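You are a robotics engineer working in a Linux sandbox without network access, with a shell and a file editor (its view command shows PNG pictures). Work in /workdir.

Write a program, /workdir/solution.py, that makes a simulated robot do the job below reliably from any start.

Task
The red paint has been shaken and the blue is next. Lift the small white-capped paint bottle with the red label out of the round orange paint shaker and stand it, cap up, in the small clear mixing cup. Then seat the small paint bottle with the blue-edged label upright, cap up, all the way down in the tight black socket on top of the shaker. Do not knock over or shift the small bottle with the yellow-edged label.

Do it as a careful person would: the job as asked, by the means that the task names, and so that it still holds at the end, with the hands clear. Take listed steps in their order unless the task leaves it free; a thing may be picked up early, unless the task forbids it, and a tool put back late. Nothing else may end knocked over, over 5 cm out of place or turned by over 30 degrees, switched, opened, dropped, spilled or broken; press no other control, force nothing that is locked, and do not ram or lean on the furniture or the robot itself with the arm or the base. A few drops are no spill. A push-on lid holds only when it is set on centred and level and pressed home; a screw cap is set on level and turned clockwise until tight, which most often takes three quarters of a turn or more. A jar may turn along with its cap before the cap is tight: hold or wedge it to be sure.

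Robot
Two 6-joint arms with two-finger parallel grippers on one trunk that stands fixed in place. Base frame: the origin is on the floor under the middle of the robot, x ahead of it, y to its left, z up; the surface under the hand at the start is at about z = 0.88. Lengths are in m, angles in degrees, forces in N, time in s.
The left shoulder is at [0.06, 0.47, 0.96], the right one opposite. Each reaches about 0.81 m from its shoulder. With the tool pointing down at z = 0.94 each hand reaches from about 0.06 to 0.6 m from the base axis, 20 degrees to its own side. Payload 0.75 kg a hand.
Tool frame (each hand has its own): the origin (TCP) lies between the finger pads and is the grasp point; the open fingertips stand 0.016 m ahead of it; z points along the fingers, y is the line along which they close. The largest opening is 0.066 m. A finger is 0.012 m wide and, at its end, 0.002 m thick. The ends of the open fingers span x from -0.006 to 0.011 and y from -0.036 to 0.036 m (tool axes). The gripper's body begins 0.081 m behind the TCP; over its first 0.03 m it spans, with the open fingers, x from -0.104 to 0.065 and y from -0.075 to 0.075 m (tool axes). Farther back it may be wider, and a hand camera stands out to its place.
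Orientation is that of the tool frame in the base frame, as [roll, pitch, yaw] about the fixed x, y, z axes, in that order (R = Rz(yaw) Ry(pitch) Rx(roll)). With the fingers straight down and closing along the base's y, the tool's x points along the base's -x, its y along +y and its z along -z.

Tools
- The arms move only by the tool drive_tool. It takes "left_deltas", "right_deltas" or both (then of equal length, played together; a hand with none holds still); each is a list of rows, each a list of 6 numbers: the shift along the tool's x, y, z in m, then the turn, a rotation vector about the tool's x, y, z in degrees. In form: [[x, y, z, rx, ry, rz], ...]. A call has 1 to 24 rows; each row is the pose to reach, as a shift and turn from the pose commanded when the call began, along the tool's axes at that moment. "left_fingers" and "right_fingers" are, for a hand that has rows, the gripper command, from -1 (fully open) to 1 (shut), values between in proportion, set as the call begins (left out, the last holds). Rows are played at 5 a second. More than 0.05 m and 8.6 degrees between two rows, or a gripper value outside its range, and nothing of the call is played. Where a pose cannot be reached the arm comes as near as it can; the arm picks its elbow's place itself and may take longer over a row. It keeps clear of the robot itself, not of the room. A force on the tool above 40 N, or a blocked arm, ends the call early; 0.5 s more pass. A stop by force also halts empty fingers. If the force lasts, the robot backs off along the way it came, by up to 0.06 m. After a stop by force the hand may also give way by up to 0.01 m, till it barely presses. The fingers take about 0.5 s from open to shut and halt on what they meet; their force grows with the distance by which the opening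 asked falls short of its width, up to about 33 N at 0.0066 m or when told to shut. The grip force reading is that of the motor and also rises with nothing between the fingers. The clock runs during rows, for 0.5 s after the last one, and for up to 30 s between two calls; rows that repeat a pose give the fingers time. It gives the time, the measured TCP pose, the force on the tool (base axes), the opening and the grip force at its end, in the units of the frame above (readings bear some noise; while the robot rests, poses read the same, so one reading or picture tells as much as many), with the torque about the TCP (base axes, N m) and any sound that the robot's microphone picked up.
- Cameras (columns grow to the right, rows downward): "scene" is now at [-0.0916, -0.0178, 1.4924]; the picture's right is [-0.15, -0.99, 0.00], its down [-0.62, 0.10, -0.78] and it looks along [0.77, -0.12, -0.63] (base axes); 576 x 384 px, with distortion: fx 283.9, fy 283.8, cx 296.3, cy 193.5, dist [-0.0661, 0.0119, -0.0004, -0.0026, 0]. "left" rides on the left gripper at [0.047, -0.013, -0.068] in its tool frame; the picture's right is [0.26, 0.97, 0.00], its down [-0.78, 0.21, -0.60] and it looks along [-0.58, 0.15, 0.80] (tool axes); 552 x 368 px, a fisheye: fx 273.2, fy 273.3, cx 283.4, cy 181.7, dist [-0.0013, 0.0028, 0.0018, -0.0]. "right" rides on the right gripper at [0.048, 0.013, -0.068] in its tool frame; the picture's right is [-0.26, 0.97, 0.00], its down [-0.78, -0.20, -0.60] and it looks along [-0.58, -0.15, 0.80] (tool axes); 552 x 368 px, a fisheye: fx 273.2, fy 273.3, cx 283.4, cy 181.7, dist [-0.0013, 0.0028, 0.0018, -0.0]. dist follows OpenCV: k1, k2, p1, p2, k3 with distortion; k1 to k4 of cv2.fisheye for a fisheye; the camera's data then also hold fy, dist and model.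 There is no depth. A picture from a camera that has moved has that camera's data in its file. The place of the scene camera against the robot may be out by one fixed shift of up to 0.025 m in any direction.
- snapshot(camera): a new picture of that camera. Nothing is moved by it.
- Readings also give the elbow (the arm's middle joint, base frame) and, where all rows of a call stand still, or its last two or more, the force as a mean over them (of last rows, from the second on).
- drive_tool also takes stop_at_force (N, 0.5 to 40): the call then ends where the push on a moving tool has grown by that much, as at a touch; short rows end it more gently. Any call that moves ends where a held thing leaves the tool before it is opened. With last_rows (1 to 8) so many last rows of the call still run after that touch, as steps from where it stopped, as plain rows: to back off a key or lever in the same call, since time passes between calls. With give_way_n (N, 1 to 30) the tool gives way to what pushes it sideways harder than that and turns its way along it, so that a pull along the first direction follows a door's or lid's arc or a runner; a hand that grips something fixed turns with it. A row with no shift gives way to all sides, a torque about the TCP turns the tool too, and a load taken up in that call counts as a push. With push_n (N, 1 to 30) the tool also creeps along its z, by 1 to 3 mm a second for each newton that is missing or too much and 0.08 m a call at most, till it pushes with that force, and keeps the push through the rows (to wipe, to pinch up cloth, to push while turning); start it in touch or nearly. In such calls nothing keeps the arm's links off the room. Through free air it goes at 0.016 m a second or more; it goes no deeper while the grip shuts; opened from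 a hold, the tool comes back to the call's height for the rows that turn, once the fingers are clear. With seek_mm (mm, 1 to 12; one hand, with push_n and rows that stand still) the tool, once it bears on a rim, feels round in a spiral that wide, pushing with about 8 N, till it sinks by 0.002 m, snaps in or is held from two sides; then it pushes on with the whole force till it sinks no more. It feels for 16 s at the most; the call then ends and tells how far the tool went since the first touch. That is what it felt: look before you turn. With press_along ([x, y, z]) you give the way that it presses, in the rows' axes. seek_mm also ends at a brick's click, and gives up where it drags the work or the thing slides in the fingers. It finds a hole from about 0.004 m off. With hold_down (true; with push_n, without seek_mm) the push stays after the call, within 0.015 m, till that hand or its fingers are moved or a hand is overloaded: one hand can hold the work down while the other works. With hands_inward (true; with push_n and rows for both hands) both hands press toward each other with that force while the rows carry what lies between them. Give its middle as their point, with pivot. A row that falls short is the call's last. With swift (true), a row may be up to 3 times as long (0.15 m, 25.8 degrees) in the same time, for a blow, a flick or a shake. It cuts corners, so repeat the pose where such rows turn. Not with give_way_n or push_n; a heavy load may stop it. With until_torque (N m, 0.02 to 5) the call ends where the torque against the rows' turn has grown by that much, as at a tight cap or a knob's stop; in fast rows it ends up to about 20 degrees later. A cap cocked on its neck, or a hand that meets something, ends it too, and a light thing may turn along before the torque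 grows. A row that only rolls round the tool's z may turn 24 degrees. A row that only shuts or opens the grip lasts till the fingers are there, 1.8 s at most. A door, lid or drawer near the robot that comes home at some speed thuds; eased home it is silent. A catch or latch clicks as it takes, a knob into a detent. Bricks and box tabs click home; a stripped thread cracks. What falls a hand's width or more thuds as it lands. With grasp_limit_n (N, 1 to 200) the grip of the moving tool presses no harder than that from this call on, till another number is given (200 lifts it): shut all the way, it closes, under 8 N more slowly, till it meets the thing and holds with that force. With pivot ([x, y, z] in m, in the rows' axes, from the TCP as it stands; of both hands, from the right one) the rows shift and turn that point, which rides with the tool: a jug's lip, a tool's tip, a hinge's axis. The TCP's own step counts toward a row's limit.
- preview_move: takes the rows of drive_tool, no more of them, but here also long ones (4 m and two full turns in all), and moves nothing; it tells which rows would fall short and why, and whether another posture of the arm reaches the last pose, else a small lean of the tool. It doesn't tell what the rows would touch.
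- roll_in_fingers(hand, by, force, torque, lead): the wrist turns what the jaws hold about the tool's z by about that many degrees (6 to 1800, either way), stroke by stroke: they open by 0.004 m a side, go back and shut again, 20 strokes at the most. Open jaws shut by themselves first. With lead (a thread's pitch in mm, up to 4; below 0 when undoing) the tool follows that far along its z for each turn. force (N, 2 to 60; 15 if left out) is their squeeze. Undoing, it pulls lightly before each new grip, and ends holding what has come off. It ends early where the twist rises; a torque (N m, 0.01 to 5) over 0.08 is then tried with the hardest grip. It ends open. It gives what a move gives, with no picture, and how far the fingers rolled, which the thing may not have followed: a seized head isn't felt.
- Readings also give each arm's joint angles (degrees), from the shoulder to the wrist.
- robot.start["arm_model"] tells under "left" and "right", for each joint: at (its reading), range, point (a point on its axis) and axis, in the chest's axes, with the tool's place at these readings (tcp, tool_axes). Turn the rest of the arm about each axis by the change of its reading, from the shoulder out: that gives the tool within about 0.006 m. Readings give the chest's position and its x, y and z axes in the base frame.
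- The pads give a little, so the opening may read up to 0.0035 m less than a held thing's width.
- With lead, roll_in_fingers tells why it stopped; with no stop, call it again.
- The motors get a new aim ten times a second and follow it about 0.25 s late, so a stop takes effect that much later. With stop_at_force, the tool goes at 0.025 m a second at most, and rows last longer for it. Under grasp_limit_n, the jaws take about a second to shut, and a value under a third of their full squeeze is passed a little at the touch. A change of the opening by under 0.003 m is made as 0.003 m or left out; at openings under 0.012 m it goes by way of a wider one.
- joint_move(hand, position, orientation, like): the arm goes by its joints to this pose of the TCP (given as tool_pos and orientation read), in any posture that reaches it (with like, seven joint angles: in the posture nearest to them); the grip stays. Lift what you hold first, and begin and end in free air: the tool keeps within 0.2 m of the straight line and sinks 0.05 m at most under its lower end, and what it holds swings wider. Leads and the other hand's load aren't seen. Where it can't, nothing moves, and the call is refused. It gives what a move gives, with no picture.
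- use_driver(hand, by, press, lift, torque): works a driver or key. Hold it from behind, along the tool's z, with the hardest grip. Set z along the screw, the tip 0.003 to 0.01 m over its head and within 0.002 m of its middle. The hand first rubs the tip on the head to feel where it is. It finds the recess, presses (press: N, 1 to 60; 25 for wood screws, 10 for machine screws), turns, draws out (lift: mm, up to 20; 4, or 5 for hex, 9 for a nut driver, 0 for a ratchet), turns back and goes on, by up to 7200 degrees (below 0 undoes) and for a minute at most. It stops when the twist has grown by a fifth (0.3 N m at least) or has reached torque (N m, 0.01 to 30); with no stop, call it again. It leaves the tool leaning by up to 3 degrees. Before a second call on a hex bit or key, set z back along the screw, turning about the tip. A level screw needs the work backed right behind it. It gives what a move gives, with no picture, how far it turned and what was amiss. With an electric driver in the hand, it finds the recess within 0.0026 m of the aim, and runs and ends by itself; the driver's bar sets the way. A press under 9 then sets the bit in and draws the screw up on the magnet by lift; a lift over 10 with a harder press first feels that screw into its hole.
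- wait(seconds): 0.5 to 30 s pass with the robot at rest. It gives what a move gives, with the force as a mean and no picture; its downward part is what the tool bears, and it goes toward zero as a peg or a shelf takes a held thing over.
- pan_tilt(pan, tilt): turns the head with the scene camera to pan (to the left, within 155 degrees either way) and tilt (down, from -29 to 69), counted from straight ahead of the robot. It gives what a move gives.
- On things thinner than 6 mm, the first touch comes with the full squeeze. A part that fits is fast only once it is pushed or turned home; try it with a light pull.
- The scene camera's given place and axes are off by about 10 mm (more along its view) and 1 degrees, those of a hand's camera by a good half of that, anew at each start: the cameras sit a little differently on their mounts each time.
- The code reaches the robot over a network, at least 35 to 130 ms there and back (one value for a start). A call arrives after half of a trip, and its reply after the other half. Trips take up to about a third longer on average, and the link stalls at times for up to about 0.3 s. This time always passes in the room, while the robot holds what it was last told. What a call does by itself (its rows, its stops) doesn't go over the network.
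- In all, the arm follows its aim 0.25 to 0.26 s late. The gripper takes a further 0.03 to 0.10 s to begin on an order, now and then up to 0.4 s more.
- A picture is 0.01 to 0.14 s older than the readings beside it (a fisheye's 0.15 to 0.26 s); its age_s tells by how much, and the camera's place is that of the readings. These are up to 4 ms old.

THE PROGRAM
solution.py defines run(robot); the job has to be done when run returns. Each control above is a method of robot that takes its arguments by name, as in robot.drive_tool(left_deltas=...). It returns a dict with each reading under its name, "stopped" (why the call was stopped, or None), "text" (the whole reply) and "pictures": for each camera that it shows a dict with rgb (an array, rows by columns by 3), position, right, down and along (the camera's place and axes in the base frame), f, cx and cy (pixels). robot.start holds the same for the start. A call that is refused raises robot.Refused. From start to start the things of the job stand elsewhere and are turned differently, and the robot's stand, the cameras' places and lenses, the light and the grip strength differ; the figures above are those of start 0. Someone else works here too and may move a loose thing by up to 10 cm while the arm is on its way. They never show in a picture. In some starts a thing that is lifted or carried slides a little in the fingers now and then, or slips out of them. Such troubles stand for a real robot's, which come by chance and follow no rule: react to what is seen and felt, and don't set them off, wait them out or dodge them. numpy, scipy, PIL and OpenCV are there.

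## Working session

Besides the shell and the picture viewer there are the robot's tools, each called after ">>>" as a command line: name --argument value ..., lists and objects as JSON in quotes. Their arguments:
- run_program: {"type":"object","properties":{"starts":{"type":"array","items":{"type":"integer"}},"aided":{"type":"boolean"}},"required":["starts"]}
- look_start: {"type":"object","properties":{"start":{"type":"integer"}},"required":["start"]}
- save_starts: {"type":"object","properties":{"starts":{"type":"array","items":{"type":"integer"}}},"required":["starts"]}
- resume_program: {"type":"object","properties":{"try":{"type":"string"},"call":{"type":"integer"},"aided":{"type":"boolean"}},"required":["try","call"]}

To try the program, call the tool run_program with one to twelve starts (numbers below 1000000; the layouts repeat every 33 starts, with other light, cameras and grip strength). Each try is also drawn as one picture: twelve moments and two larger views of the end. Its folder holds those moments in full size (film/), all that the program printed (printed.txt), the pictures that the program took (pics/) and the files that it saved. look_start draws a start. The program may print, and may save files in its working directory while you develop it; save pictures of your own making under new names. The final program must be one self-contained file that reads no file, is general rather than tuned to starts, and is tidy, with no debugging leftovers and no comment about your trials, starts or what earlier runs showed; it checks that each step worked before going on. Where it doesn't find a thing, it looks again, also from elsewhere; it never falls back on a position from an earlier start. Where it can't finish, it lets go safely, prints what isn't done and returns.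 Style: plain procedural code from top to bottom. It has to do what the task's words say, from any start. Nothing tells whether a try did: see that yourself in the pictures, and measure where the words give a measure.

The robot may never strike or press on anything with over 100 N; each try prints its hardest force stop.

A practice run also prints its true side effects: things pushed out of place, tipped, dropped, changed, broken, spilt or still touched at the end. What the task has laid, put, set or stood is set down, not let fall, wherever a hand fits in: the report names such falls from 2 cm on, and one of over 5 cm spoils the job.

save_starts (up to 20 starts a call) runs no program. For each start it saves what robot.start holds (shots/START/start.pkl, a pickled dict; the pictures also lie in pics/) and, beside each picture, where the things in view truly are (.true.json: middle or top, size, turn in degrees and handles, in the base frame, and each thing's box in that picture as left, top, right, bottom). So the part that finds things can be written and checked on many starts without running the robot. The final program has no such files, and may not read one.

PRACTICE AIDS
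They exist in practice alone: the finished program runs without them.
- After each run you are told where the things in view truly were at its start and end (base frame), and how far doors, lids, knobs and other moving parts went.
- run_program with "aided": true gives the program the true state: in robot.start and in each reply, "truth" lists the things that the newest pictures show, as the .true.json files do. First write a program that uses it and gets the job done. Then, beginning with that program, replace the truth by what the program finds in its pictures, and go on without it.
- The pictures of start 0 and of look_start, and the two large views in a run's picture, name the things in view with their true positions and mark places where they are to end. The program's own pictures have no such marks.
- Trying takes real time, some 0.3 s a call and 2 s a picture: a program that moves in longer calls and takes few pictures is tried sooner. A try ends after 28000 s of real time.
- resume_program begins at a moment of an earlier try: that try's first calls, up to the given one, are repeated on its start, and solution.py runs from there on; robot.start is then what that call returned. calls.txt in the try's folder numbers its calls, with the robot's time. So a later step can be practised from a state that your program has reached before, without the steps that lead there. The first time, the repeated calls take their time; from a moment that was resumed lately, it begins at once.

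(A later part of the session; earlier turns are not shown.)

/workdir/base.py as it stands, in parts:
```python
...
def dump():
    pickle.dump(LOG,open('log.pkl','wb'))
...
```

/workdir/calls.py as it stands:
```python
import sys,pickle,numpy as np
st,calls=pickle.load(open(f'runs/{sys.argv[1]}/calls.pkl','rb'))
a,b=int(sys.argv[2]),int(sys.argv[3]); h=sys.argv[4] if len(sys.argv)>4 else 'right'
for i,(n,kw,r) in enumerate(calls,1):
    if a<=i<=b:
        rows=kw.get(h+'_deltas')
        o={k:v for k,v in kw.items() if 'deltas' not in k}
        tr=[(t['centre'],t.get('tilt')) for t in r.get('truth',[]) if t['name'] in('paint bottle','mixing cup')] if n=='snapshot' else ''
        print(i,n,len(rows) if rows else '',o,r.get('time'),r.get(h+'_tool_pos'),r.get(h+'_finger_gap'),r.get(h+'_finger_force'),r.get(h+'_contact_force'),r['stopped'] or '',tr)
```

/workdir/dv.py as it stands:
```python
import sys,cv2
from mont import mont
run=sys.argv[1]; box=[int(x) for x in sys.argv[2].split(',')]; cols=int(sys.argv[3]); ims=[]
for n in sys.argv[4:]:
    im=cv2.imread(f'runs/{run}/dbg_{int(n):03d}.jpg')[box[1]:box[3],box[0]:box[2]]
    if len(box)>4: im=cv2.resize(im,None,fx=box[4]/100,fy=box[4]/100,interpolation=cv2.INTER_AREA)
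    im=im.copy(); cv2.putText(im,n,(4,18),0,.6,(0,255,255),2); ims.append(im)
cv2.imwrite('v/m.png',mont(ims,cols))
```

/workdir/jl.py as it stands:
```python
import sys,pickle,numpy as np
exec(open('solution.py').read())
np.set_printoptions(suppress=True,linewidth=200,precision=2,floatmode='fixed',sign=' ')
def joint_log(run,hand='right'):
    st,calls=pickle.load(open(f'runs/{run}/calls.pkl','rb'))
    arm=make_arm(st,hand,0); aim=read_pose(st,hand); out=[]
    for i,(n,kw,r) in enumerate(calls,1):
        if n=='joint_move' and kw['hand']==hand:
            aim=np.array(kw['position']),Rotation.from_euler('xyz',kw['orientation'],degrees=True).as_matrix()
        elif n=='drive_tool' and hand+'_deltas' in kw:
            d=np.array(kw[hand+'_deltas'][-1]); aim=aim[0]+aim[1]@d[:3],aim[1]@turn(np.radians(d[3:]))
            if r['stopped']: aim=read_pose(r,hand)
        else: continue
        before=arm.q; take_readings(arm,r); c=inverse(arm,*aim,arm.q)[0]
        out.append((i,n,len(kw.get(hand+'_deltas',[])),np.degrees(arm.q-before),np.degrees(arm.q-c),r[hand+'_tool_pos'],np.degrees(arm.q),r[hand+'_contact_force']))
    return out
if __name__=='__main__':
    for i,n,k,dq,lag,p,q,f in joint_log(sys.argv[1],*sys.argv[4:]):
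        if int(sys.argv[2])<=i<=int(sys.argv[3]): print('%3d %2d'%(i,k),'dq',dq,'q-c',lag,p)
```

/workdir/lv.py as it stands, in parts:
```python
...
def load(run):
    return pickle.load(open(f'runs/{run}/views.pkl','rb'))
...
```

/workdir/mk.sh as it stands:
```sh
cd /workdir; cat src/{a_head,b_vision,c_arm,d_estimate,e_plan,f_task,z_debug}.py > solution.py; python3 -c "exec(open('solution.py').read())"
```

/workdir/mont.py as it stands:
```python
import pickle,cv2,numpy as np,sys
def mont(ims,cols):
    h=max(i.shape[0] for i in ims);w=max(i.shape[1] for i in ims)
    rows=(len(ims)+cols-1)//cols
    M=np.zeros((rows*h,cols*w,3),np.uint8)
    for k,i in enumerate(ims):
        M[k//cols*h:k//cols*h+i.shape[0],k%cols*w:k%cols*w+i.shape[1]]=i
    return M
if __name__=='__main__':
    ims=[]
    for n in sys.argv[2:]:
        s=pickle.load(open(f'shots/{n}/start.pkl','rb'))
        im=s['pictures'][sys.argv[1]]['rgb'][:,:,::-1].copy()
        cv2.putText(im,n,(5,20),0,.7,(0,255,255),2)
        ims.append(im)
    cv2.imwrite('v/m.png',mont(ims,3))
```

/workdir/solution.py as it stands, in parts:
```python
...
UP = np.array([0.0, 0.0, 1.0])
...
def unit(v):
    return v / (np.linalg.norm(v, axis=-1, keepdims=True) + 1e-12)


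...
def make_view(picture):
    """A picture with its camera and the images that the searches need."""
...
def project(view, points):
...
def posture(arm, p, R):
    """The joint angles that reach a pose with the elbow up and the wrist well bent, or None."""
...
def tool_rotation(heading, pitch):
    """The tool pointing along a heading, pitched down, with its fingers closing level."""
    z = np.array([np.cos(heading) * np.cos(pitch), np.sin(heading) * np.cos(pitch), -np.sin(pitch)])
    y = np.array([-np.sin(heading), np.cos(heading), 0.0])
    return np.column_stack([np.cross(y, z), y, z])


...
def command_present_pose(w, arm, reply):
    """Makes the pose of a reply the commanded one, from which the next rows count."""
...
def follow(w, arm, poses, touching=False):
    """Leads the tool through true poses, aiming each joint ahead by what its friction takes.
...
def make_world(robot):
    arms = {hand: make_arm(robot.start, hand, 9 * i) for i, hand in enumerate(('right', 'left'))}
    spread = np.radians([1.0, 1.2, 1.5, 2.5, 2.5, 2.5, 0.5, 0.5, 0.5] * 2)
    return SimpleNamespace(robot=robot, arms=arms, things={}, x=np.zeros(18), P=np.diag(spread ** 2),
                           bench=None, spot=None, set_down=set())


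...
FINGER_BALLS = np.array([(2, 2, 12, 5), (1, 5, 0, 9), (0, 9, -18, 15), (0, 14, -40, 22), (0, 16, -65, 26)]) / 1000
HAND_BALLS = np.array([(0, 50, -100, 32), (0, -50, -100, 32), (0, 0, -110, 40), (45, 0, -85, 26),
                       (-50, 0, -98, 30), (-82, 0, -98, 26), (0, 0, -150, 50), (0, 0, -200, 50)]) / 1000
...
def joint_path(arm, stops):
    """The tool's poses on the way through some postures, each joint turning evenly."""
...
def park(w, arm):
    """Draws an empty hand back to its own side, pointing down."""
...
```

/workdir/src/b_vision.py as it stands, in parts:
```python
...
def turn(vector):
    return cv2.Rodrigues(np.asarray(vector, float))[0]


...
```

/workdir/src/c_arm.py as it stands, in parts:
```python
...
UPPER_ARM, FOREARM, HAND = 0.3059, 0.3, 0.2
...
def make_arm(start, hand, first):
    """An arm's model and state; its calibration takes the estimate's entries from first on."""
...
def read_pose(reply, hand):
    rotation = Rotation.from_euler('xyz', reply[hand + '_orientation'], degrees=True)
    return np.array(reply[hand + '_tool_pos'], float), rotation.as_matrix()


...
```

View /workdir/runs/010_start16/film.png

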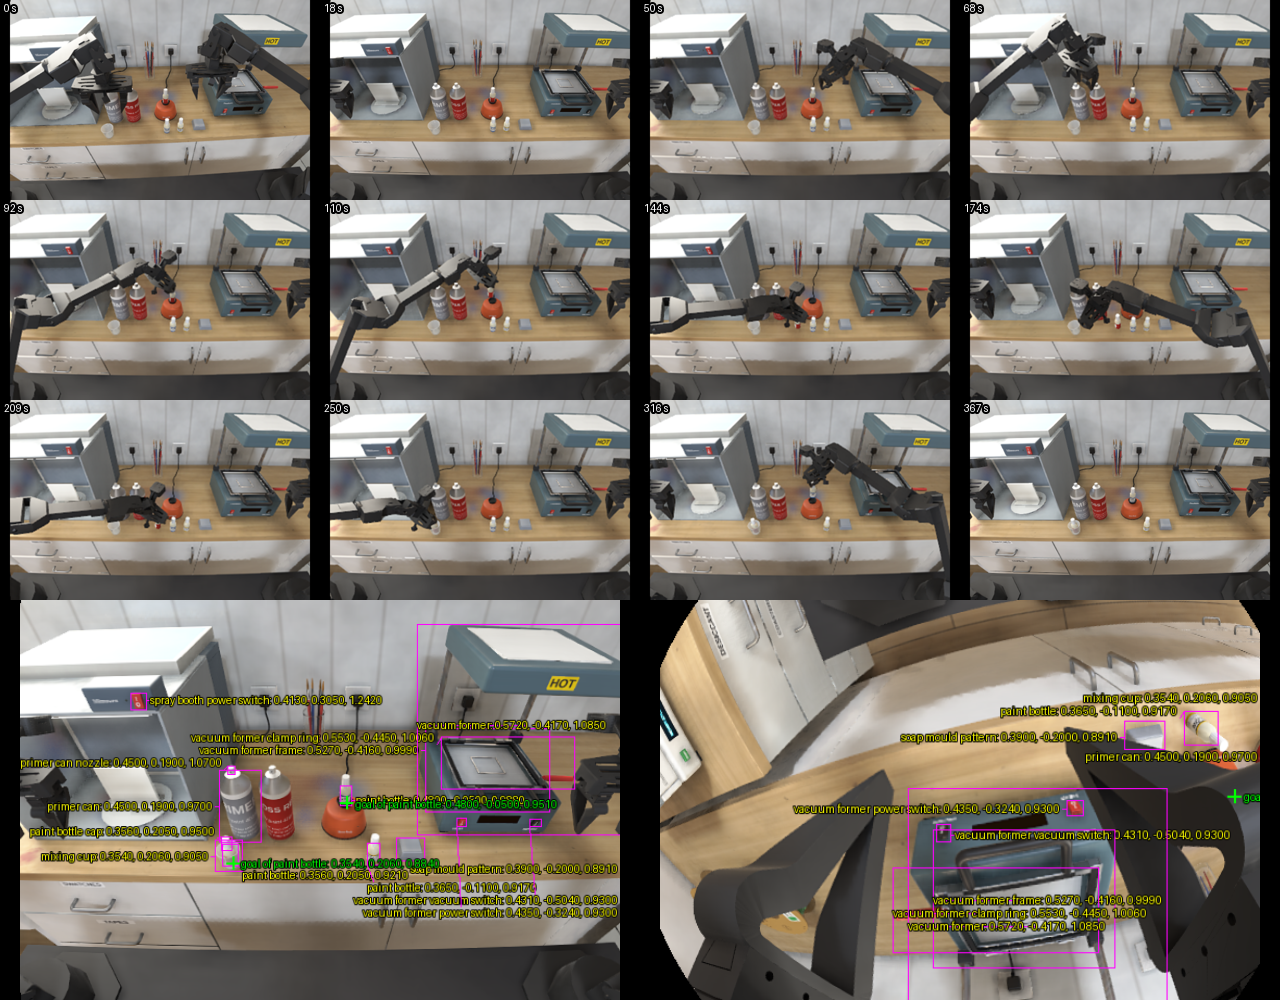

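```bash
cd /workdir && cat > tr.py <<'P'
import sys,pickle,numpy as np
# when did things move (aided runs)
for run in sys.argv[1:]:
    st,calls=pickle.load(open(f'runs/{run}/calls.pkl','rb')); print('==',run)
    last={}
    for i,(n,kw,r) in enumerate([('start',{},st)]+calls):
        for t in r.get('truth',[]):
            if t['name'].startswith(('paint bottle','styrene','paint shaker cup','paint shaker drive')) or 'centre' not in t: continue
            c=np.array(t['centre'])
            if t['name'] in last and np.linalg.norm(c-last[t['name']][1])>0.0015: print(' ',t['name'],'calls',last[t['name']][0],'->',i,last[t['name']][1],c)
            last[t['name']]=i,c
P
python3 tr.py 010_start{16,10,13,2,30} | cut -c1-150; python3 - <<'P'
import pickle,numpy as np
st,calls=pickle.load(open('/workdir/runs/010_start16/calls.pkl','rb'))
for i,(n,kw,r) in enumerate(calls,1):
    if n=='drive_tool' and (i<70 or 92<i<100) and max(len(v) for k,v in kw.items() if 'deltas' in k)>2:
        h='left' if 'left_deltas' in kw else 'right'
        print(i,h,len(kw[h+'_deltas']),r['time'],r[h+'_tool_pos'],r[h+'_orientation'],r[h+'_elbow'],r[h+'_contact_force'],(r['stopped'] or '')[:20])
print([ (t['name'],t.get('centre'),t.get('size')) for t in st['truth'] if 'booth' in t['name'] or 'former' in t['name']][:12])
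P
```

```text
== 010_start16
  vacuum former power switch calls 145 -> 146 [ 0.431 -0.33   0.93 ] [ 0.435 -0.324  0.93 ]
  vacuum former frame calls 145 -> 170 [ 0.525 -0.42   0.999] [ 0.527 -0.416  0.999]
  vacuum former calls 145 -> 170 [ 0.57  -0.42   1.085] [ 0.572 -0.417  1.085]
  vacuum former vacuum switch calls 145 -> 210 [ 0.431 -0.51   0.93 ] [ 0.431 -0.504  0.93 ]
  vacuum former clamp ring calls 145 -> 210 [ 0.552 -0.448  1.006] [ 0.553 -0.445  1.006]
== 010_start10
== 010_start13
  art brush calls 108 -> 108 [ 0.795 -0.088  1.006] [ 0.803 -0.055  1.004]
  art brush calls 108 -> 109 [ 0.803 -0.055  1.004] [ 0.795 -0.088  1.006]
  art brush calls 109 -> 109 [ 0.795 -0.088  1.006] [ 0.803 -0.055  1.004]
  art brush calls 109 -> 110 [ 0.803 -0.055  1.004] [ 0.795 -0.088  1.006]
  art brush calls 110 -> 110 [ 0.795 -0.088  1.006] [ 0.803 -0.055  1.004]
== 010_start2
== 010_start30
3 right 8 4.1 [0.2193, -0.1749, 1.1455] [179.3, 0.4, 179.8] [0.081, -0.4311, 1.2629] [7.7, 14.8, 11.5] 
4 right 20 8.8 [0.2166, -0.4105, 1.1435] [179.5, 1.1, -179.9] [-0.051, -0.512, 1.2419] [7.7, 5.8, 8.7] 
5 left 4 10.2 [0.2201, 0.1323, 1.1439] [-179.3, 0.3, -179.9] [0.0961, 0.3941, 1.2541] [9.1, -17.4, 14.1] 
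6 left 23 15.6 [0.216, 0.4107, 1.1445] [-179.4, 1.5, 179.9] [-0.0529, 0.513, 1.241] [8.9, -3.0, 7.9] 
10 right 24 25.6 [0.3723, -0.1381, 1.1562] [179.2, 11.2, -136.8] [0.1579, -0.366, 1.2309] [-13.6, -15.4, -13.4] 
11 right 6 27.5 [0.3716, -0.0659, 1.1302] [-180.0, 13.3, -127.8] [0.178, -0.3172, 1.197] [-12.0, -17.0, -11.4] 
14 right 21 36.0 [0.3052, -0.0616, 1.0691] [-178.7, 34.7, -148.7] [0.0921, -0.3929, 1.2539] [7.6, 17.4, 5.5] 
17 right 19 45.0 [0.3139, 0.1268, 1.0214] [-178.8, 34.7, -112.2] [0.1521, -0.2519, 1.1541] [-12.4, -29.0, -9.1] 
20 right 14 50.5 [0.4243, -0.1013, 1.0996] [-178.6, 27.2, -134.2] [0.1499, -0.377, 1.2371] [14.8, 16.1, 6.5] 
23 right 14 56.4 [0.2258, -0.1188, 1.1424] [179.2, 1.7, 179.5] [0.1008, -0.3809, 1.2502] [2.9, 4.0, -4.5] 
24 right 24 61.9 [0.2194, -0.4142, 1.1437] [-179.5, 2.2, 179.4] [-0.0521, -0.512, 1.2412] [7.6, 6.0, 8.1] 
25 left 24 67.8 [0.3566, 0.1218, 1.151] [-179.6, 11.4, 133.5] [0.151, 0.3629, 1.231] [-14.4, 17.1, -15.8] 
26 left 5 69.7 [0.3519, 0.0624, 1.1294] [179.9, 13.2, 125.6] [0.164, 0.324, 1.2079] [-15.0, 22.2, -17.1] 
29 left 21 78.8 [0.3698, 0.1507, 1.0948] [-179.5, 36.0, 101.7] [0.1031, 0.44, 1.2611] [14.6, -10.9, 7.1] 
32 left 22 86.4 [0.453, -0.0166, 1.0758] [-178.2, 40.6, 128.3] [0.1869, 0.318, 1.1929] [-17.1, 19.5, -8.4] 
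36 left 4 90.6 [0.4675, -0.0311, 1.048] [-178.8, 40.6, 127.9] [0.1989, 0.3029, 1.1761] [-18.9, 20.4, -7.2] 
39 left 4 93.9 [0.4828, -0.0491, 1.023] [-178.8, 41.0, 127.9] [0.2139, 0.2859, 1.15] [-20.8, 25.8, -9.4] 
47 left 6 102.7 [0.4824, -0.0486, 1.0575] [-179.3, 41.0, 127.1] [0.218, 0.282, 1.1421] [-22.4, 28.6, -13.0] 
50 left 24 109.9 [0.4813, -0.0403, 1.0581] [-179.1, 40.4, 127.7] [0.2141, 0.288, 1.1511] [-21.0, 25.8, -12.8] stopped in row 3 (le
54 left 5 114.4 [0.4815, -0.043, 1.0782] [-179.2, 39.1, 127.0] [0.2279, 0.271, 1.1199] [9.7, -11.2, 7.1] 
57 left 24 119.5 [0.4507, -0.0499, 1.0875] [-179.1, 39.2, 128.1] [0.2032, 0.28, 1.152] [-21.2, 27.6, -15.7] stopped in row 6 (le
61 left 20 123.8 [0.4484, -0.0492, 1.0732] [-178.6, 37.6, 129.9] [0.2011, 0.28, 1.1531] [-21.1, 27.3, -13.7] stopped in row 3 (le
65 left 19 128.0 [0.4466, -0.0471, 1.052] [-178.8, 35.6, 131.2] [0.1991, 0.28, 1.1551] [-17.9, 24.6, -12.8] stopped in row 3 (le
69 left 18 135.5 [0.3877, 0.02, 0.9827] [-177.3, 37.5, 146.5] [0.1402, 0.3398, 1.2252] [2.7, -2.9, 7.8] 
93 right 16 179.1 [0.338, -0.0427, 1.0205] [-179.5, 26.4, -122.4] [0.1269, -0.366, 1.2399] [9.3, 18.4, 5.0] 
96 right 15 185.8 [0.2238, -0.1171, 1.1383] [179.4, 1.3, 179.7] [0.101, -0.38, 1.2499] [1.2, 1.3, -8.7] 
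97 right 24 191.4 [0.2218, -0.4121, 1.1415] [-179.5, 1.9, -179.7] [-0.049, -0.5119, 1.2431] [7.4, 5.6, 8.5] 
98 left 24 196.9 [0.3511, 0.0439, 1.009] [-178.8, 34.4, 145.4] [0.1181, 0.366, 1.242] [-8.1, 15.5, -2.9] 
[('vacuum former power switch', [0.431, -0.33, 0.93], None)]
```

View /workdir/runs/010_start16/map.png

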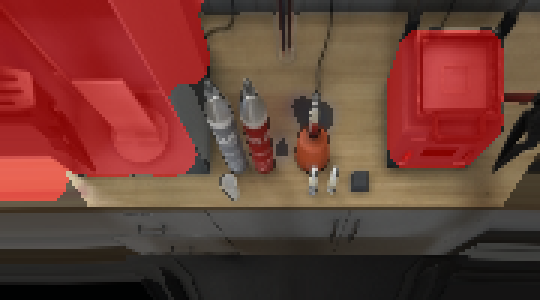

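```bash
cd /workdir && export OMP_NUM_THREADS=1 OPENBLAS_NUM_THREADS=1 && python3 - <<'P'
from jl import *
import glob
st,calls=pickle.load(open('runs/010_start16/calls.pkl','rb'))
for i in range(138,148):
    n,kw,r=calls[i-1]
    h='left' if 'left_deltas' in kw or kw.get('camera')=='left' else 'right'
    print(i,n,h,len(kw.get(h+'_deltas',[])),r.get('time'),r.get(h+'_tool_pos'),r.get(h+'_orientation'),r.get(h+'_contact_force'),[t['centre'] for t in r.get('truth',[]) if t['name']=='vacuum former power switch'])
# path of call 98
arm=make_arm(st,'left',0); aim=read_pose(st,'left')
for i,(n,kw,r) in enumerate(calls,1):
    if n=='joint_move' and kw['hand']=='left': aim=np.array(kw['position']),Rotation.from_euler('xyz',kw['orientation'],degrees=True).as_matrix()
    if n=='drive_tool' and 'left_deltas' in kw:
        rows=[(aim[0]+aim[1]@np.array(d[:3]),aim[1]@turn(np.radians(d[3:]))) for d in kw['left_deltas']]
        if i in(98,25,6):
            print('call',i)
            for p,R in rows[::2]:
                s=(np.array([.413,.305,1.242])-p)@R*1e3
                if np.linalg.norm(s-[-80,0,-110])<110: print('  ',p,s.round())
        aim=read_pose(r,'left') if r['stopped'] else rows[-1]
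print('force by span')
for run in sorted(glob.glob('runs/010*')+glob.glob('runs/009*')):
    st,calls=pickle.load(open(run+'/calls.pkl','rb')); s=run[5:].ljust(12)
    for h in('right','left'):
        arm=make_arm(st,h,0); D=[]
        for n,kw,r in calls:
            if h+'_deltas' in kw:
                p,R=read_pose(r,h); D.append((np.linalg.norm(p-HAND*R[:,2]-arm.shoulder),np.linalg.norm(r[h+'_contact_force'])))
        D=np.array(D).reshape(-1,2)
        s+=' |'+' '.join('%3d'%D[(D[:,0]>a)&(D[:,0]<=b),1].max(initial=0) for a,b in zip([0,.45,.5,.54,.56,.57,.58,.59],[.45,.5,.54,.56,.57,.58,.59,.61]))
    print(s)
P
python3 - <<'P'
import cv2,numpy as np,glob
f=sorted(glob.glob('/workdir/runs/010_start16/film/*')); print(f)
a=[cv2.imread(f[i]) for i in (0,3,4,10)]; print(a[0].shape)
cv2.imwrite('/workdir/v/m.png',np.vstack([np.hstack([cv2.resize(x[:260,60:460],None,fx=1.5,fy=1.5) for x in a[:2]]),np.hstack([cv2.resize(x[:260,60:460],None,fx=1.5,fy=1.5) for x in a[2:]])]))
P
```

```text
138 drive_tool left 10 257.9 [0.2992, 0.2237, 1.0135] [-178.2, 25.8, 160.4] [-4.7, 10.8, -7.7] [[0.431, -0.33, 0.93]]
139 drive_tool left 2 259.1 [0.2994, 0.2237, 1.0138] [-178.2, 25.9, 160.5] [4.1, -3.0, 2.9] [[0.431, -0.33, 0.93]]
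140 snapshot left 0 None None None None [[0.431, -0.33, 0.93]]
141 drive_tool left 16 264.4 [0.3341, 0.2545, 1.0206] [-179.7, 29.3, 114.4] [-11.1, 4.9, -5.4] [[0.431, -0.33, 0.93]]
142 drive_tool left 2 265.4 [0.3343, 0.2546, 1.0209] [-179.7, 29.3, 114.4] [0.7, -2.1, -1.1] [[0.431, -0.33, 0.93]]
143 snapshot left 0 None None None None [[0.431, -0.33, 0.93]]
144 drive_tool left 20 271.6 [0.216, 0.2533, 1.1417] [-177.6, -1.9, 177.0] [-5.4, 8.4, -11.9] [[0.431, -0.33, 0.93]]
145 drive_tool left 15 275.4 [0.2155, 0.4033, 1.142] [-176.9, 0.2, 177.0] [9.0, -5.3, 10.3] [[0.431, -0.33, 0.93]]
146 drive_tool right 21 280.3 [0.4223, -0.0998, 1.0306] [-179.0, 27.5, -133.7] [-11.3, -13.6, -3.7] [[0.435, -0.324, 0.93]]
147 drive_tool right 2 281.4 [0.4224, -0.0987, 1.031] [-179.2, 27.7, -133.8] [-0.2, 0.3, 1.1] [[0.435, -0.324, 0.93]]
call 6
   [ 0.25  0.27  1.17] [-161.00   37.00  -69.00]
   [ 0.25  0.29  1.17] [-161.00   10.00  -68.00]
   [ 0.25  0.32  1.17] [-164.00  -15.00  -69.00]
   [ 0.25  0.34  1.16] [-169.00  -39.00  -71.00]
call 25
   [ 0.26  0.37  1.17] [-164.00  -36.00  -58.00]
   [ 0.28  0.35  1.18] [-145.00   -9.00  -53.00]
   [ 0.30  0.32  1.18] [-124.00   16.00  -50.00]
   [ 0.31  0.30  1.18] [-101.00   41.00  -49.00]
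   [ 0.32  0.28  1.18] [-76.00  64.00 -51.00]
   [ 0.33  0.25  1.18] [-50.00  86.00 -56.00]
call 98
   [ 0.29  0.35  1.13] [-149.00  -36.00  -82.00]
   [ 0.31  0.33  1.13] [-129.00   -9.00  -90.00]
   [ 0.33  0.30  1.12] [-112.00   20.00 -100.00]
   [ 0.35  0.27  1.11] [ -97.00   51.00 -112.00]
   [ 0.36  0.23  1.09] [ -84.00   83.00 -128.00]
force by span
009_start1   | 16  19  24  26  27  33  32  34 | 11   0   0  22   0   0   0   0
009_start2   | 19  22  23  24  30  26   0   0 | 15  18   0  22  21   0   0   0
009_start4   | 17  20  24  26  33  35  37  35 | 11   0   0  22   0   0   0   0
009_start6   | 18  22  25  30  16  35  40  36 | 10   0   0   0   0   0   0   0
009_start7   | 17  19  23  24  25  36  37  34 | 13   0   0   0   0   0   0   0
009_start8   | 16  18  23  25  27   0   0   0 | 12   0   0  18   0   0   0   0
010_start10  | 17  19  23  27  33  34  40   0 | 13   0   0  24   0   0   0   0
010_start11  | 16  20  27  28  26   0   0   0 | 14   0   0  25   0   0   0   0
010_start13  | 19  21  25  26   0  27  26   0 | 12   0   0   0   0   0   0   0
010_start16  | 17  21  22  27  31  32  32  23 | 15  20  24  12  28  34  35  38
010_start2   | 18  20  24  25  34  32  36   0 | 17  19   0  22   0   0   0   0
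010_start30  | 12  21  23  28  31  33  30  16 | 13   0   0  22   0   0   0   0
010_start4   | 17  22  25  27  32  33  35   0 | 10   0   0  21   0   0   0   0
010_start9   | 16  20  23  25  31  33  32   0 | 13   0   0  25   0   0   0   0
['/workdir/runs/010_start16/film/00_0s.png', '/workdir/runs/010_start16/film/01_18s.png', '/workdir/runs/010_start16/film/02_50s.png', '/workdir/runs/010_start16/film/03_68s.png', '/workdir/runs/010_start16/film/04_92s.png', '/workdir/runs/010_start16/film/05_110s.png', '/workdir/runs/010_start16/film/06_144s.png', '/workdir/runs/010_start16/film/07_174s.png', '/workdir/runs/010_start16/film/08_209s.png', '/workdir/runs/010_start16/film/09_250s.png', '/workdir/runs/010_start16/film/10_316s.png', '/workdir/runs/010_start16/film/11_367s.png']
(400, 640, 3)
```

View /workdir/v/m.png

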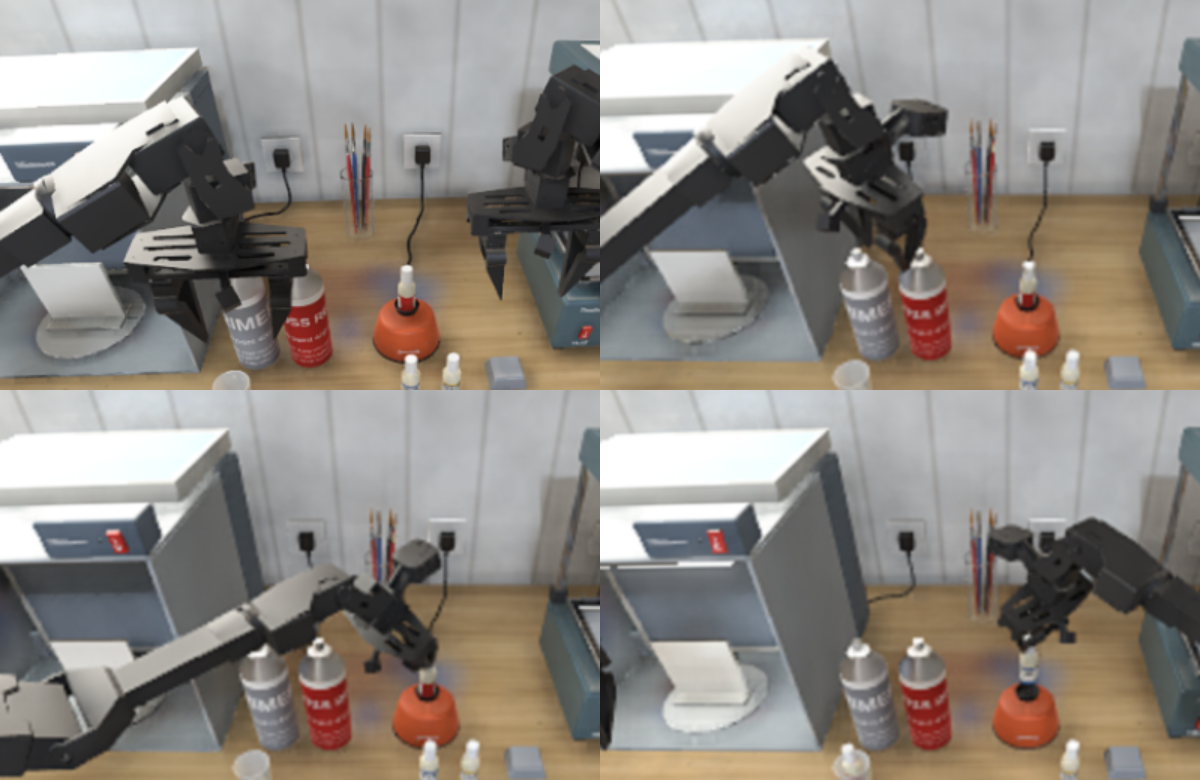

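```bash
cd /workdir && cat src/{a_head,b_vision,c_arm,d_estimate,e_plan,f_task}.py > solution.py && cat >> solution.py <<'P'
def note(*a): pass
say = note
def run(robot):
    import pickle
    w = make_world(robot)
    for arm in w.arms.values():
        command_present_pose(w, arm, robot.start)
    park(w, w.arms['left'])
    arm = w.arms['right']; out = []
    for p, heading, pitch in (((0.22, -0.1, 1.1), 90, 90), ((0.22, -0.1, 1.1), 90, 45), ((0.22, -0.1, 1.1), 170, 90), ((0.2, -0.05, 1.2), 90, 10)):
        R = tool_rotation(np.radians(heading), np.radians(pitch))
        q = posture(arm, np.array(p), R)
        print(q)
        if q is None: continue
        follow(w, arm, joint_path(arm, [arm.q, q]))
        robot.pan_tilt(pan=-20, tilt=42); r = robot.wait(seconds=0.6)
        out.append((r, robot.snapshot(camera='scene')['pictures']['scene']))
    pickle.dump((robot.start, out), open('hand.pkl', 'wb'))
P
```

```text
(no output)
```

>>> run_program --starts '[30]' --aided true

```text
start 30: the program ran to its end; ended at 38 s after 20 calls; force stops 0; side effects: none; picture: runs/011_start30/film.png
truly, at the start (base frame, m): paint bottle middle [0.58, -0.05, 0.988], turned 90.0 degrees; funnel cup top [0.45, 0.09, 0.884], turned -114.0 degrees; paint bottle middle [0.465, -0.05, 0.917], turned -90.0 degrees; vortex cup top [0.58, -0.05, 0.951], turned -90.0 degrees; paint bottle middle [0.465, -0.11, 0.917], turned -90.0 degrees; paint bottle cap middle [0.465, -0.11, 0.946], turned -90.0 degrees; paint bottle cap middle [0.465, -0.05, 0.946], turned -90.0 degrees; red paint can nozzle middle [0.55, 0.105, 1.07], slid to -0.0 (shut 0.0, open 0.003); mixing cup middle [0.45, 0.09, 0.905], turned -114.0 degrees; primer can nozzle middle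 [0.55, 0.19, 1.07], slid to -0.0 (shut 0.0, open 0.003); soap mould pattern middle [0.49, -0.2, 0.891], turned -90.0 degrees; paint bottle cap middle [0.58, -0.05, 1.017], turned 90.0 degrees; red paint can middle [0.55, 0.105, 0.97], turned -90.0 degrees; primer can middle [0.55, 0.19, 0.97], turned -90.0 degrees; spray booth power switch middle [0.512, 0.305, 1.242], turned to -9.0 degrees (shut -9.0, open 9.0); vacuum former power switch middle [0.531, -0.33, 0.93], turned to -9.0 degrees (shut -9.0, open 9.0)
truly, at the end (base frame, m): paint bottle middle [0.58, -0.05, 0.988], turned 90.0 degrees; funnel cup top [0.45, 0.09, 0.884], turned -114.0 degrees; paint bottle middle [0.465, -0.05, 0.917], turned -90.0 degrees; vortex cup top [0.58, -0.05, 0.951], turned -90.0 degrees; spray booth power switch middle [0.512, 0.305, 1.242], turned to -9.0 degrees (shut -9.0, open 9.0); paint bottle cap middle [0.465, -0.05, 0.946], turned -90.0 degrees; paint bottle cap middle [0.465, -0.11, 0.946], turned -90.0 degrees; red paint can nozzle middle [0.55, 0.105, 1.07], slid to -0.0 (shut 0.0, open 0.003); primer can nozzle middle [0.55, 0.19, 1.07], slid to -0.0 (shut 0.0, open 0.003); mixing cup middle [0.45, 0.09, 0.905], turned -114.0 degrees; paint bottle cap middle [0.58, -0.05, 1.017], turned 90.0 degrees; primer can middle [0.55, 0.19, 0.97], turned -90.0 degrees
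truly, parts that move: red paint can nozzle slides from 0 (shut) to 3 (open) mm: -0 at the start, -0 to -0 on the way, -0 at the end; primer can nozzle slides from 0 (shut) to 3 (open) mm: -0 at the start, -0 to -0 on the way, -0 at the end; spray booth power switch turns from -9 (shut) to 9 (open) degrees: -9 at the start, -9 to -9 on the way, -9 at the end; vacuum former power switch turns from -9 (shut) to 9 (open) degrees: -9 at the start, -9 to -9 on the way, -9 at the end; paint shaker cup slides from 0 (shut) to 4 (open) mm: -0 at the start, -0 to -0 on the way, -0 at the end
[ 1.16274566e+00  1.63694644e-01  1.22670164e+00  2.46990827e-17
  1.75119636e+00 -4.08050665e-01]
[ 0.96029066 -0.26268493  1.91298806  0.55156777  0.88446416 -0.83119834]
[ 1.16274566e+00  1.63694644e-01  1.22670164e+00  6.05530519e-17
  1.75119636e+00 -1.80431407e+00]
[ 1.01046359 -0.31259034  1.98068354  1.39718917  0.56023061 -1.475182  ]
```

```bash
cd /workdir && bash mk.sh && cat > hb.py <<'P'
import pickle,numpy as np,cv2
exec(open('solution.py').read())
st,out=pickle.load(open('runs/011_start30/hand.pkl','rb'))
ims=[]
for r,pic in out:
    v=make_view(pic); p,R=read_pose(r,'right'); S=3
    im=cv2.resize(pic['rgb'][:,:,::-1],None,fx=S,fy=S,interpolation=cv2.INTER_CUBIC)
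    im=(255*(im/255.)**0.6).astype(np.uint8)
    f=FINGER_BALLS+[0,.033,0,0]
    for b in np.vstack([f,f*[1,-1,1,1],HAND_BALLS]):
        c=p+R@b[:3]; u=project(v,c); e=unit(np.cross(c-v.p,UP))
        rad=np.linalg.norm(project(v,c+e*b[3])-u)
        cv2.circle(im,tuple((u*S+1).astype(int).tolist()),int(rad*S),(0,255,0),1,cv2.LINE_AA)
    for x in (0,-.05,-.1,-.15):
        for z in (0,-.05,-.1,-.15,-.2):
            u=project(v,p+R@[x,0,z]); cv2.circle(im,tuple((u*S+1).astype(int).tolist()),2,(0,0,255),-1)
    c=(project(v,p+R@[-.02,0,-.11])*S).astype(int)
    im=cv2.copyMakeBorder(im,300,300,300,300,cv2.BORDER_CONSTANT)
    ims.append(im[c[1]+60:c[1]+540,c[0]+30:c[0]+570])
cv2.imwrite('v/m.png',np.vstack([np.hstack(ims[:2]),np.hstack(ims[2:])]))
P
python3 hb.py
```

```text
(no output)
```

View /workdir/v/m.png

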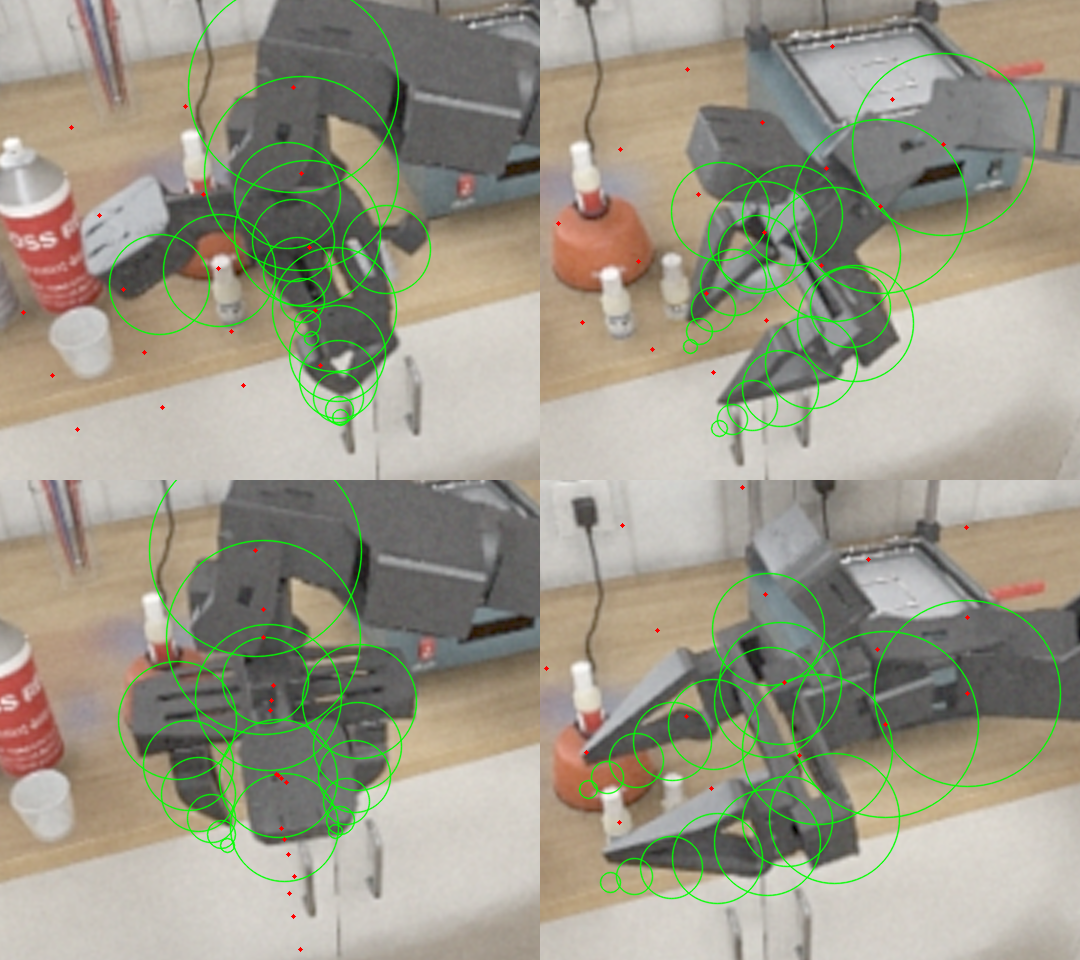

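```bash
cd /workdir && export OMP_NUM_THREADS=1 OPENBLAS_NUM_THREADS=1 && python3 - <<'P'
import json
for t in json.load(open('shots/16/pics/000_scene.true.json')):
    if isinstance(t,dict) and any(k in t['name'] for k in('former','booth','styrene','sign','mould')): print({k:v for k,v in t.items() if k!='box'})
P
grep -n '^travel' runs/010_start16/notes.txt | cut -c1-80 | tail -12; python3 - <<'P'
from jl import *
st,calls=pickle.load(open('runs/010_start16/calls.pkl','rb'))
aim=read_pose(st,'right')
for i,(n,kw,r) in enumerate(calls,1):
    if n=='joint_move' and kw['hand']=='right': aim=np.array(kw['position']),Rotation.from_euler('xyz',kw['orientation'],degrees=True).as_matrix()
    if n=='drive_tool' and 'right_deltas' in kw:
        rows=[(aim[0]+aim[1]@np.array(d[:3]),aim[1]@turn(np.radians(d[3:]))) for d in kw['right_deltas']]
        if i in(146,):
            for p,R in rows[::2]: print('  ',(p*1e3).round(),'box',((p+R@[-.08,0,-.118])*1e3).round(),'side',((p+R@[0,-.075,-.1])*1e3).round())
        aim=read_pose(r,'right') if r['stopped'] else rows[-1]
P
```

```text
515:travel left [0.331 0.256 1.015] lack 0.000 15
537:travel left [0.22  0.257 1.14 ] lack 0.000 19
539:travel left [0.22 0.41 1.14] lack 0.000 14
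541:travel right [ 0.424 -0.105  1.033] lack 0.000 20
559:travel right [ 0.319 -0.111  1.033] lack 0.000 8
579:travel right [ 0.356 -0.076  1.013] lack 0.000 7
648:travel right [ 0.449 -0.143  1.056] lack 0.000 10
663:travel right [ 0.482 -0.047  1.056] lack 0.000 13
735:travel right [ 0.457 -0.101  1.081] lack 0.000 7
752:travel right [ 0.426 -0.072  1.084] lack 0.000 11
771:travel right [ 0.22 -0.12  1.14] lack 0.000 10
773:travel right [ 0.22 -0.41  1.14] lack 0.000 23
   [ 239.00 -401.00 1148.00] box [ 308.00 -398.00 1272.00] side [ 234.00 -477.00 1247.00]
   [ 269.00 -378.00 1144.00] box [ 332.00 -371.00 1272.00] side [ 266.00 -455.00 1242.00]
   [ 297.00 -352.00 1139.00] box [ 355.00 -342.00 1269.00] side [ 296.00 -431.00 1236.00]
   [ 324.00 -323.00 1132.00] box [ 375.00 -312.00 1265.00] side [ 325.00 -404.00 1228.00]
   [ 348.00 -292.00 1124.00] box [ 392.00 -279.00 1259.00] side [ 351.00 -374.00 1218.00]
   [ 369.00 -260.00 1114.00] box [ 406.00 -245.00 1251.00] side [ 375.00 -343.00 1207.00]
   [ 387.00 -225.00 1102.00] box [ 417.00 -211.00 1240.00] side [ 396.00 -309.00 1194.00]
   [ 402.00 -189.00 1088.00] box [ 425.00 -175.00 1228.00] side [ 413.00 -274.00 1179.00]
   [ 414.00 -153.00 1073.00] box [ 429.00 -140.00 1214.00] side [ 428.00 -238.00 1163.00]
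   [ 422.00 -115.00 1056.00] box [ 430.00 -104.00 1198.00] side [ 438.00 -202.00 1145.00]
   [ 425.00  -96.00 1047.00] box [ 430.00  -86.00 1189.00] side [ 443.00 -183.00 1135.00]
```

```bash
cd /workdir && python3 - <<'P'
import json
d=json.load(open('shots/16/pics/000_scene.true.json'))
d=d if isinstance(d,list) else [v for v in d.values() if isinstance(v,list)][0]
for t in d:
    if any(k in t['name'] for k in('former','booth','styrene','sign','mould')): print({k:v for k,v in t.items() if k!='box'})
import pickle
st,calls=pickle.load(open('runs/010_start16/calls.pkl','rb'))
for t in calls[-1][2]['truth']:
    if any(k in t['name'] for k in('former','booth','styrene')): print({k:v for k,v in t.items() if k!='box'})
P
python3 - <<'P'
import cv2,numpy as np
a=cv2.imread('/workdir/runs/010_start16/film/01_18s.png'); b=cv2.imread('/workdir/shots/16/pics/000_right.png')
cv2.imwrite('/workdir/v/m.png',np.hstack([cv2.resize(a[:260,380:640],(552,552)),cv2.resize(b,None,fx=1.5,fy=1.5)[:,100:750]]))
P
```

```text
{'name': 'soap mould pattern', 'centre': [0.39, -0.2, 0.891], 'size': [0.06, 0.06, 0.022], 'yaw': -90.0, 'tilt': 0, 'foot_top_z': [0.88, 0.902]}
{'name': 'vacuum former power switch', 'centre': [0.431, -0.33, 0.93], 'handles': [[0.427, -0.33, 0.929]], 'moves': 'turns', 'axis': [0.0, 1.0, 0.0], 'pivot': [0.433, -0.33, 0.93], 'now': -9.0, 'shut_open': [-9.0, 9.0]}
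{'name': 'spray booth power switch', 'centre': [0.413, 0.305, 1.242], 'handles': [[0.409, 0.305, 1.243]], 'moves': 'turns', 'axis': [0.0, 1.0, 0.0], 'pivot': [0.415, 0.305, 1.242], 'now': 9.0, 'shut_open': [-9.0, 9.0]}
{'name': 'vacuum former vacuum switch', 'centre': [0.431, -0.504, 0.93], 'handles': [[0.427, -0.504, 0.929]], 'moves': 'turns', 'axis': [0.02, 1.0, 0.0], 'pivot': [0.433, -0.504, 0.93], 'now': -9.0, 'shut_open': [-9.0, 9.0]}
{'name': 'vacuum former power switch', 'centre': [0.435, -0.324, 0.93], 'handles': [[0.431, -0.324, 0.929]], 'moves': 'turns', 'axis': [0.02, 1.0, 0.0], 'pivot': [0.437, -0.324, 0.93], 'now': -9.0, 'shut_open': [-9.0, 9.0]}
{'name': 'vacuum former frame', 'centre': [0.527, -0.416, 0.999], 'handles': [[0.405, -0.414, 1.002]], 'moves': 'slides', 'axis': [0.0, 0.0, 1.0], 'now': -0.0, 'shut_open': [0.0, 0.195]}
{'name': 'vacuum former clamp ring', 'centre': [0.553, -0.445, 1.006], 'handles': [[0.485, -0.56, 1.02]], 'moves': 'turns', 'axis': [0.02, 1.0, 0.0], 'pivot': [0.677, -0.42, 1.008], 'now': -0.0, 'shut_open': [0.0, 92.0]}
{'name': 'vacuum former', 'centre': [0.572, -0.417, 1.085], 'size': [0.27, 0.27, 0.41], 'yaw': -91.0, 'tilt': 0, 'foot_top_z': [0.88, 1.29]}
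```

View /workdir/v/m.png

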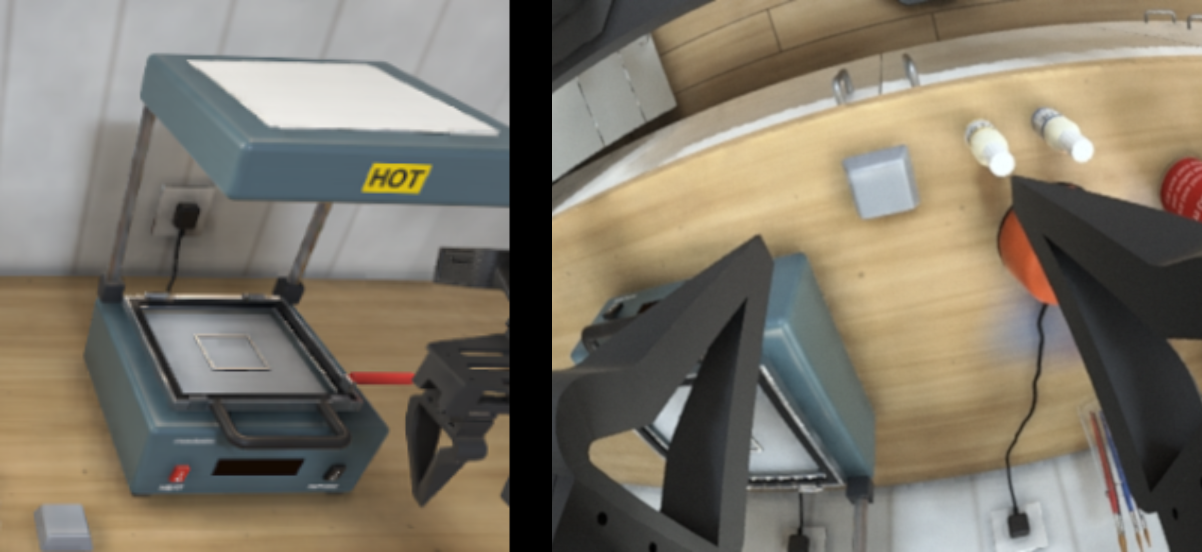

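```bash
cd /workdir && python3 calls.py 010_start13 84 96 | cut -c1-220; sed -n '/VIEW 21 /,/VIEW 27 /p' runs/010_start13/notes.txt | grep -E 'VIEW|candidate|discover|travel' | cut -c1-130 | head -40; python3 dv.py 010_start13 0,0,1104,736,50 2 21 24 26 27
```

```text
84 drive_tool 2 {} 136.6 [0.3677, -0.1489, 0.9523] 0.0418 0.1 [-2.6, -2.7, -3.0]  
85 drive_tool 2 {'right_fingers': 0.2727272727272727} 137.6 [0.3679, -0.1487, 0.9526] 0.0238 0.1 [-1.8, 0.5, -3.4]  
86 drive_tool 2 {'right_fingers': 1.0} 138.6 [0.368, -0.1488, 0.9526] 0.0158 23.9 [0.7, 1.8, 0.0]  
87 drive_tool 6 {} 140.4 [0.3679, -0.15, 0.9888] 0.0158 23.9 [1.1, 0.6, -10.5]  
88 drive_tool 2 {} 141.4 [0.368, -0.15, 0.9891] 0.0158 23.8 [-0.2, 0.6, -3.4]  
89 snapshot  {'camera': 'right'} None None None None None  [([0.377, 0.021, 0.921], 0), ([0.366, -0.152, 0.954], 1), ([0.365, -0.21, 0.917], 0), ([0.375, 0.02, 0.905], 0)]
90 drive_tool 10 {} 147.5 [0.377, -0.162, 1.0566] 0.0 19.1 [1.5, 0.2, 1.4] stopped in row 5 (right hand): the held thing left the tool; the commanded pose is now the measured one 
91 joint_move  {'hand': 'right', 'position': [0.377, -0.162, 1.0566], 'orientation': [176.9, 22.1, -123.3], 'like': [40.1, 2.5, 0.0, 90.5, 9.9, 67.0, -19.5]} 148.3 [0.377, -0.1619, 1.0562] 0.0 18.6 [-0.5, -0.5, 3.9]  
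92 drive_tool 2 {} 149.3 [0.3769, -0.1623, 1.0562] 0.0 18.9 [-2.7, -1.3, -4.1]  
93 wait  {'seconds': 2} 151.9 [0.3771, -0.1623, 1.0566] 0.0 19.4 [-2.4, -0.7, -2.6]  
94 drive_tool 2 {'right_fingers': -0.09090909090909083} 152.9 [0.3774, -0.1625, 1.0567] 0.036 0.1 [-2.1, -0.9, -2.0]  
95 drive_tool 2 {'right_fingers': -1.0} 153.9 [0.3777, -0.1627, 1.0569] 0.0659 0.0 [-5.3, -2.7, -5.6]  
96 drive_tool  {} 154.9 [0.3778, -0.1627, 1.0571] 0.0659 0.1 [-5.0, -1.9, -5.1]  
VIEW 21 ['cup', 'shaker'] off [-0.4  0.3 -0.1 -1.7 -0.4 -4.7]
travel right [ 0.443 -0.246  1.056] lack 0.000 9
travel right [ 0.425 -0.203  1.033] lack 0.000 5
VIEW 22 ['can 22', 'can 24', 'can 26', 'cup', 'red', 'shaker'] off [-0.3  0.2 -0.1 -1.7 -0.5 -4.6]
travel right [ 0.22  -0.203  1.14 ] lack 0.000 15
travel right [ 0.22 -0.41  1.14] lack 0.000 17
candidate 0.75 [ 0.359 -0.213  0.893] [ 0.92 -0.38  0.  ]
travel right [ 0.346 -0.26   1.044] lack 0.000 12
VIEW 23 ['shaker', 'yellow'] off [-0.3  0.1 -0.  -1.7 -0.5 -4.6]
discover bottle 36 0.51 [ 0.309 -0.182  0.893] [-0. -1.  0.]
discover bottle 38 0.45 [ 0.44  -0.166  0.893] [-0.83 -0.56  0.  ]
discover bottle 40 0.44 [ 0.309 -0.173  0.893] [0. 1. 0.]
discover bottle 42 0.4 [ 0.31  -0.272  0.893] [0. 1. 0.]
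candidate 0.61 [0.717 0.127 0.893] [-0.98  0.2   0.  ]
candidate 0.59 [ 0.951 -0.296  0.893] [-0. -1.  0.]
candidate 0.58 [0.717 0.003 0.893] [-0.92  0.38  0.  ]
travel right [ 0.562 -0.079  1.054] lack 0.000 23
VIEW 24 [] off [-0.3  0.1 -0.  -1.7 -0.5 -4.6]
travel right [ 0.354 -0.033  1.081] lack 0.000 16
VIEW 25 ['can 22', 'can 24', 'can 26', 'cup', 'red', 'shaker'] off [-0.4  0.2 -0.  -1.6 -0.5 -4.5]
discover bottle 44 0.43 [0.453 0.06  0.893] [-0.92 -0.38  0.  ]
discover bottle 46 0.46 [0.387 0.014 0.884] [0. 0. 1.]
travel right [ 0.442 -0.191  1.081] lack 0.000 10
VIEW 26 ['can 22', 'can 24', 'cup', 'red', 'shaker'] off [-0.3  0.1 -0.  -1.6 -0.4 -4.5]
discover bottle 48 0.73 [ 0.413 -0.131  0.893] [0.71 0.71 0.  ]
discover bottle 50 0.49 [ 0.402 -0.154  0.893] [0.56 0.83 0.  ]
discover bottle 52 0.44 [ 0.493 -0.059  0.893] [-0.83 -0.56  0.  ]
discover bottle 54 0.41 [ 0.425 -0.125  0.88 ] [0. 0. 1.]
discover bottle 56 0.33 [0.395 0.01  0.884] [-0.1   0.1   0.99]
travel right [ 0.383 -0.158  1.008] lack 0.000 12
VIEW 27 ['blue', 'can 24', 'cup', 'shaker', 'yellow'] off [-0.4  0.1  0.1 -1.6 -0.5 -4.6]
```

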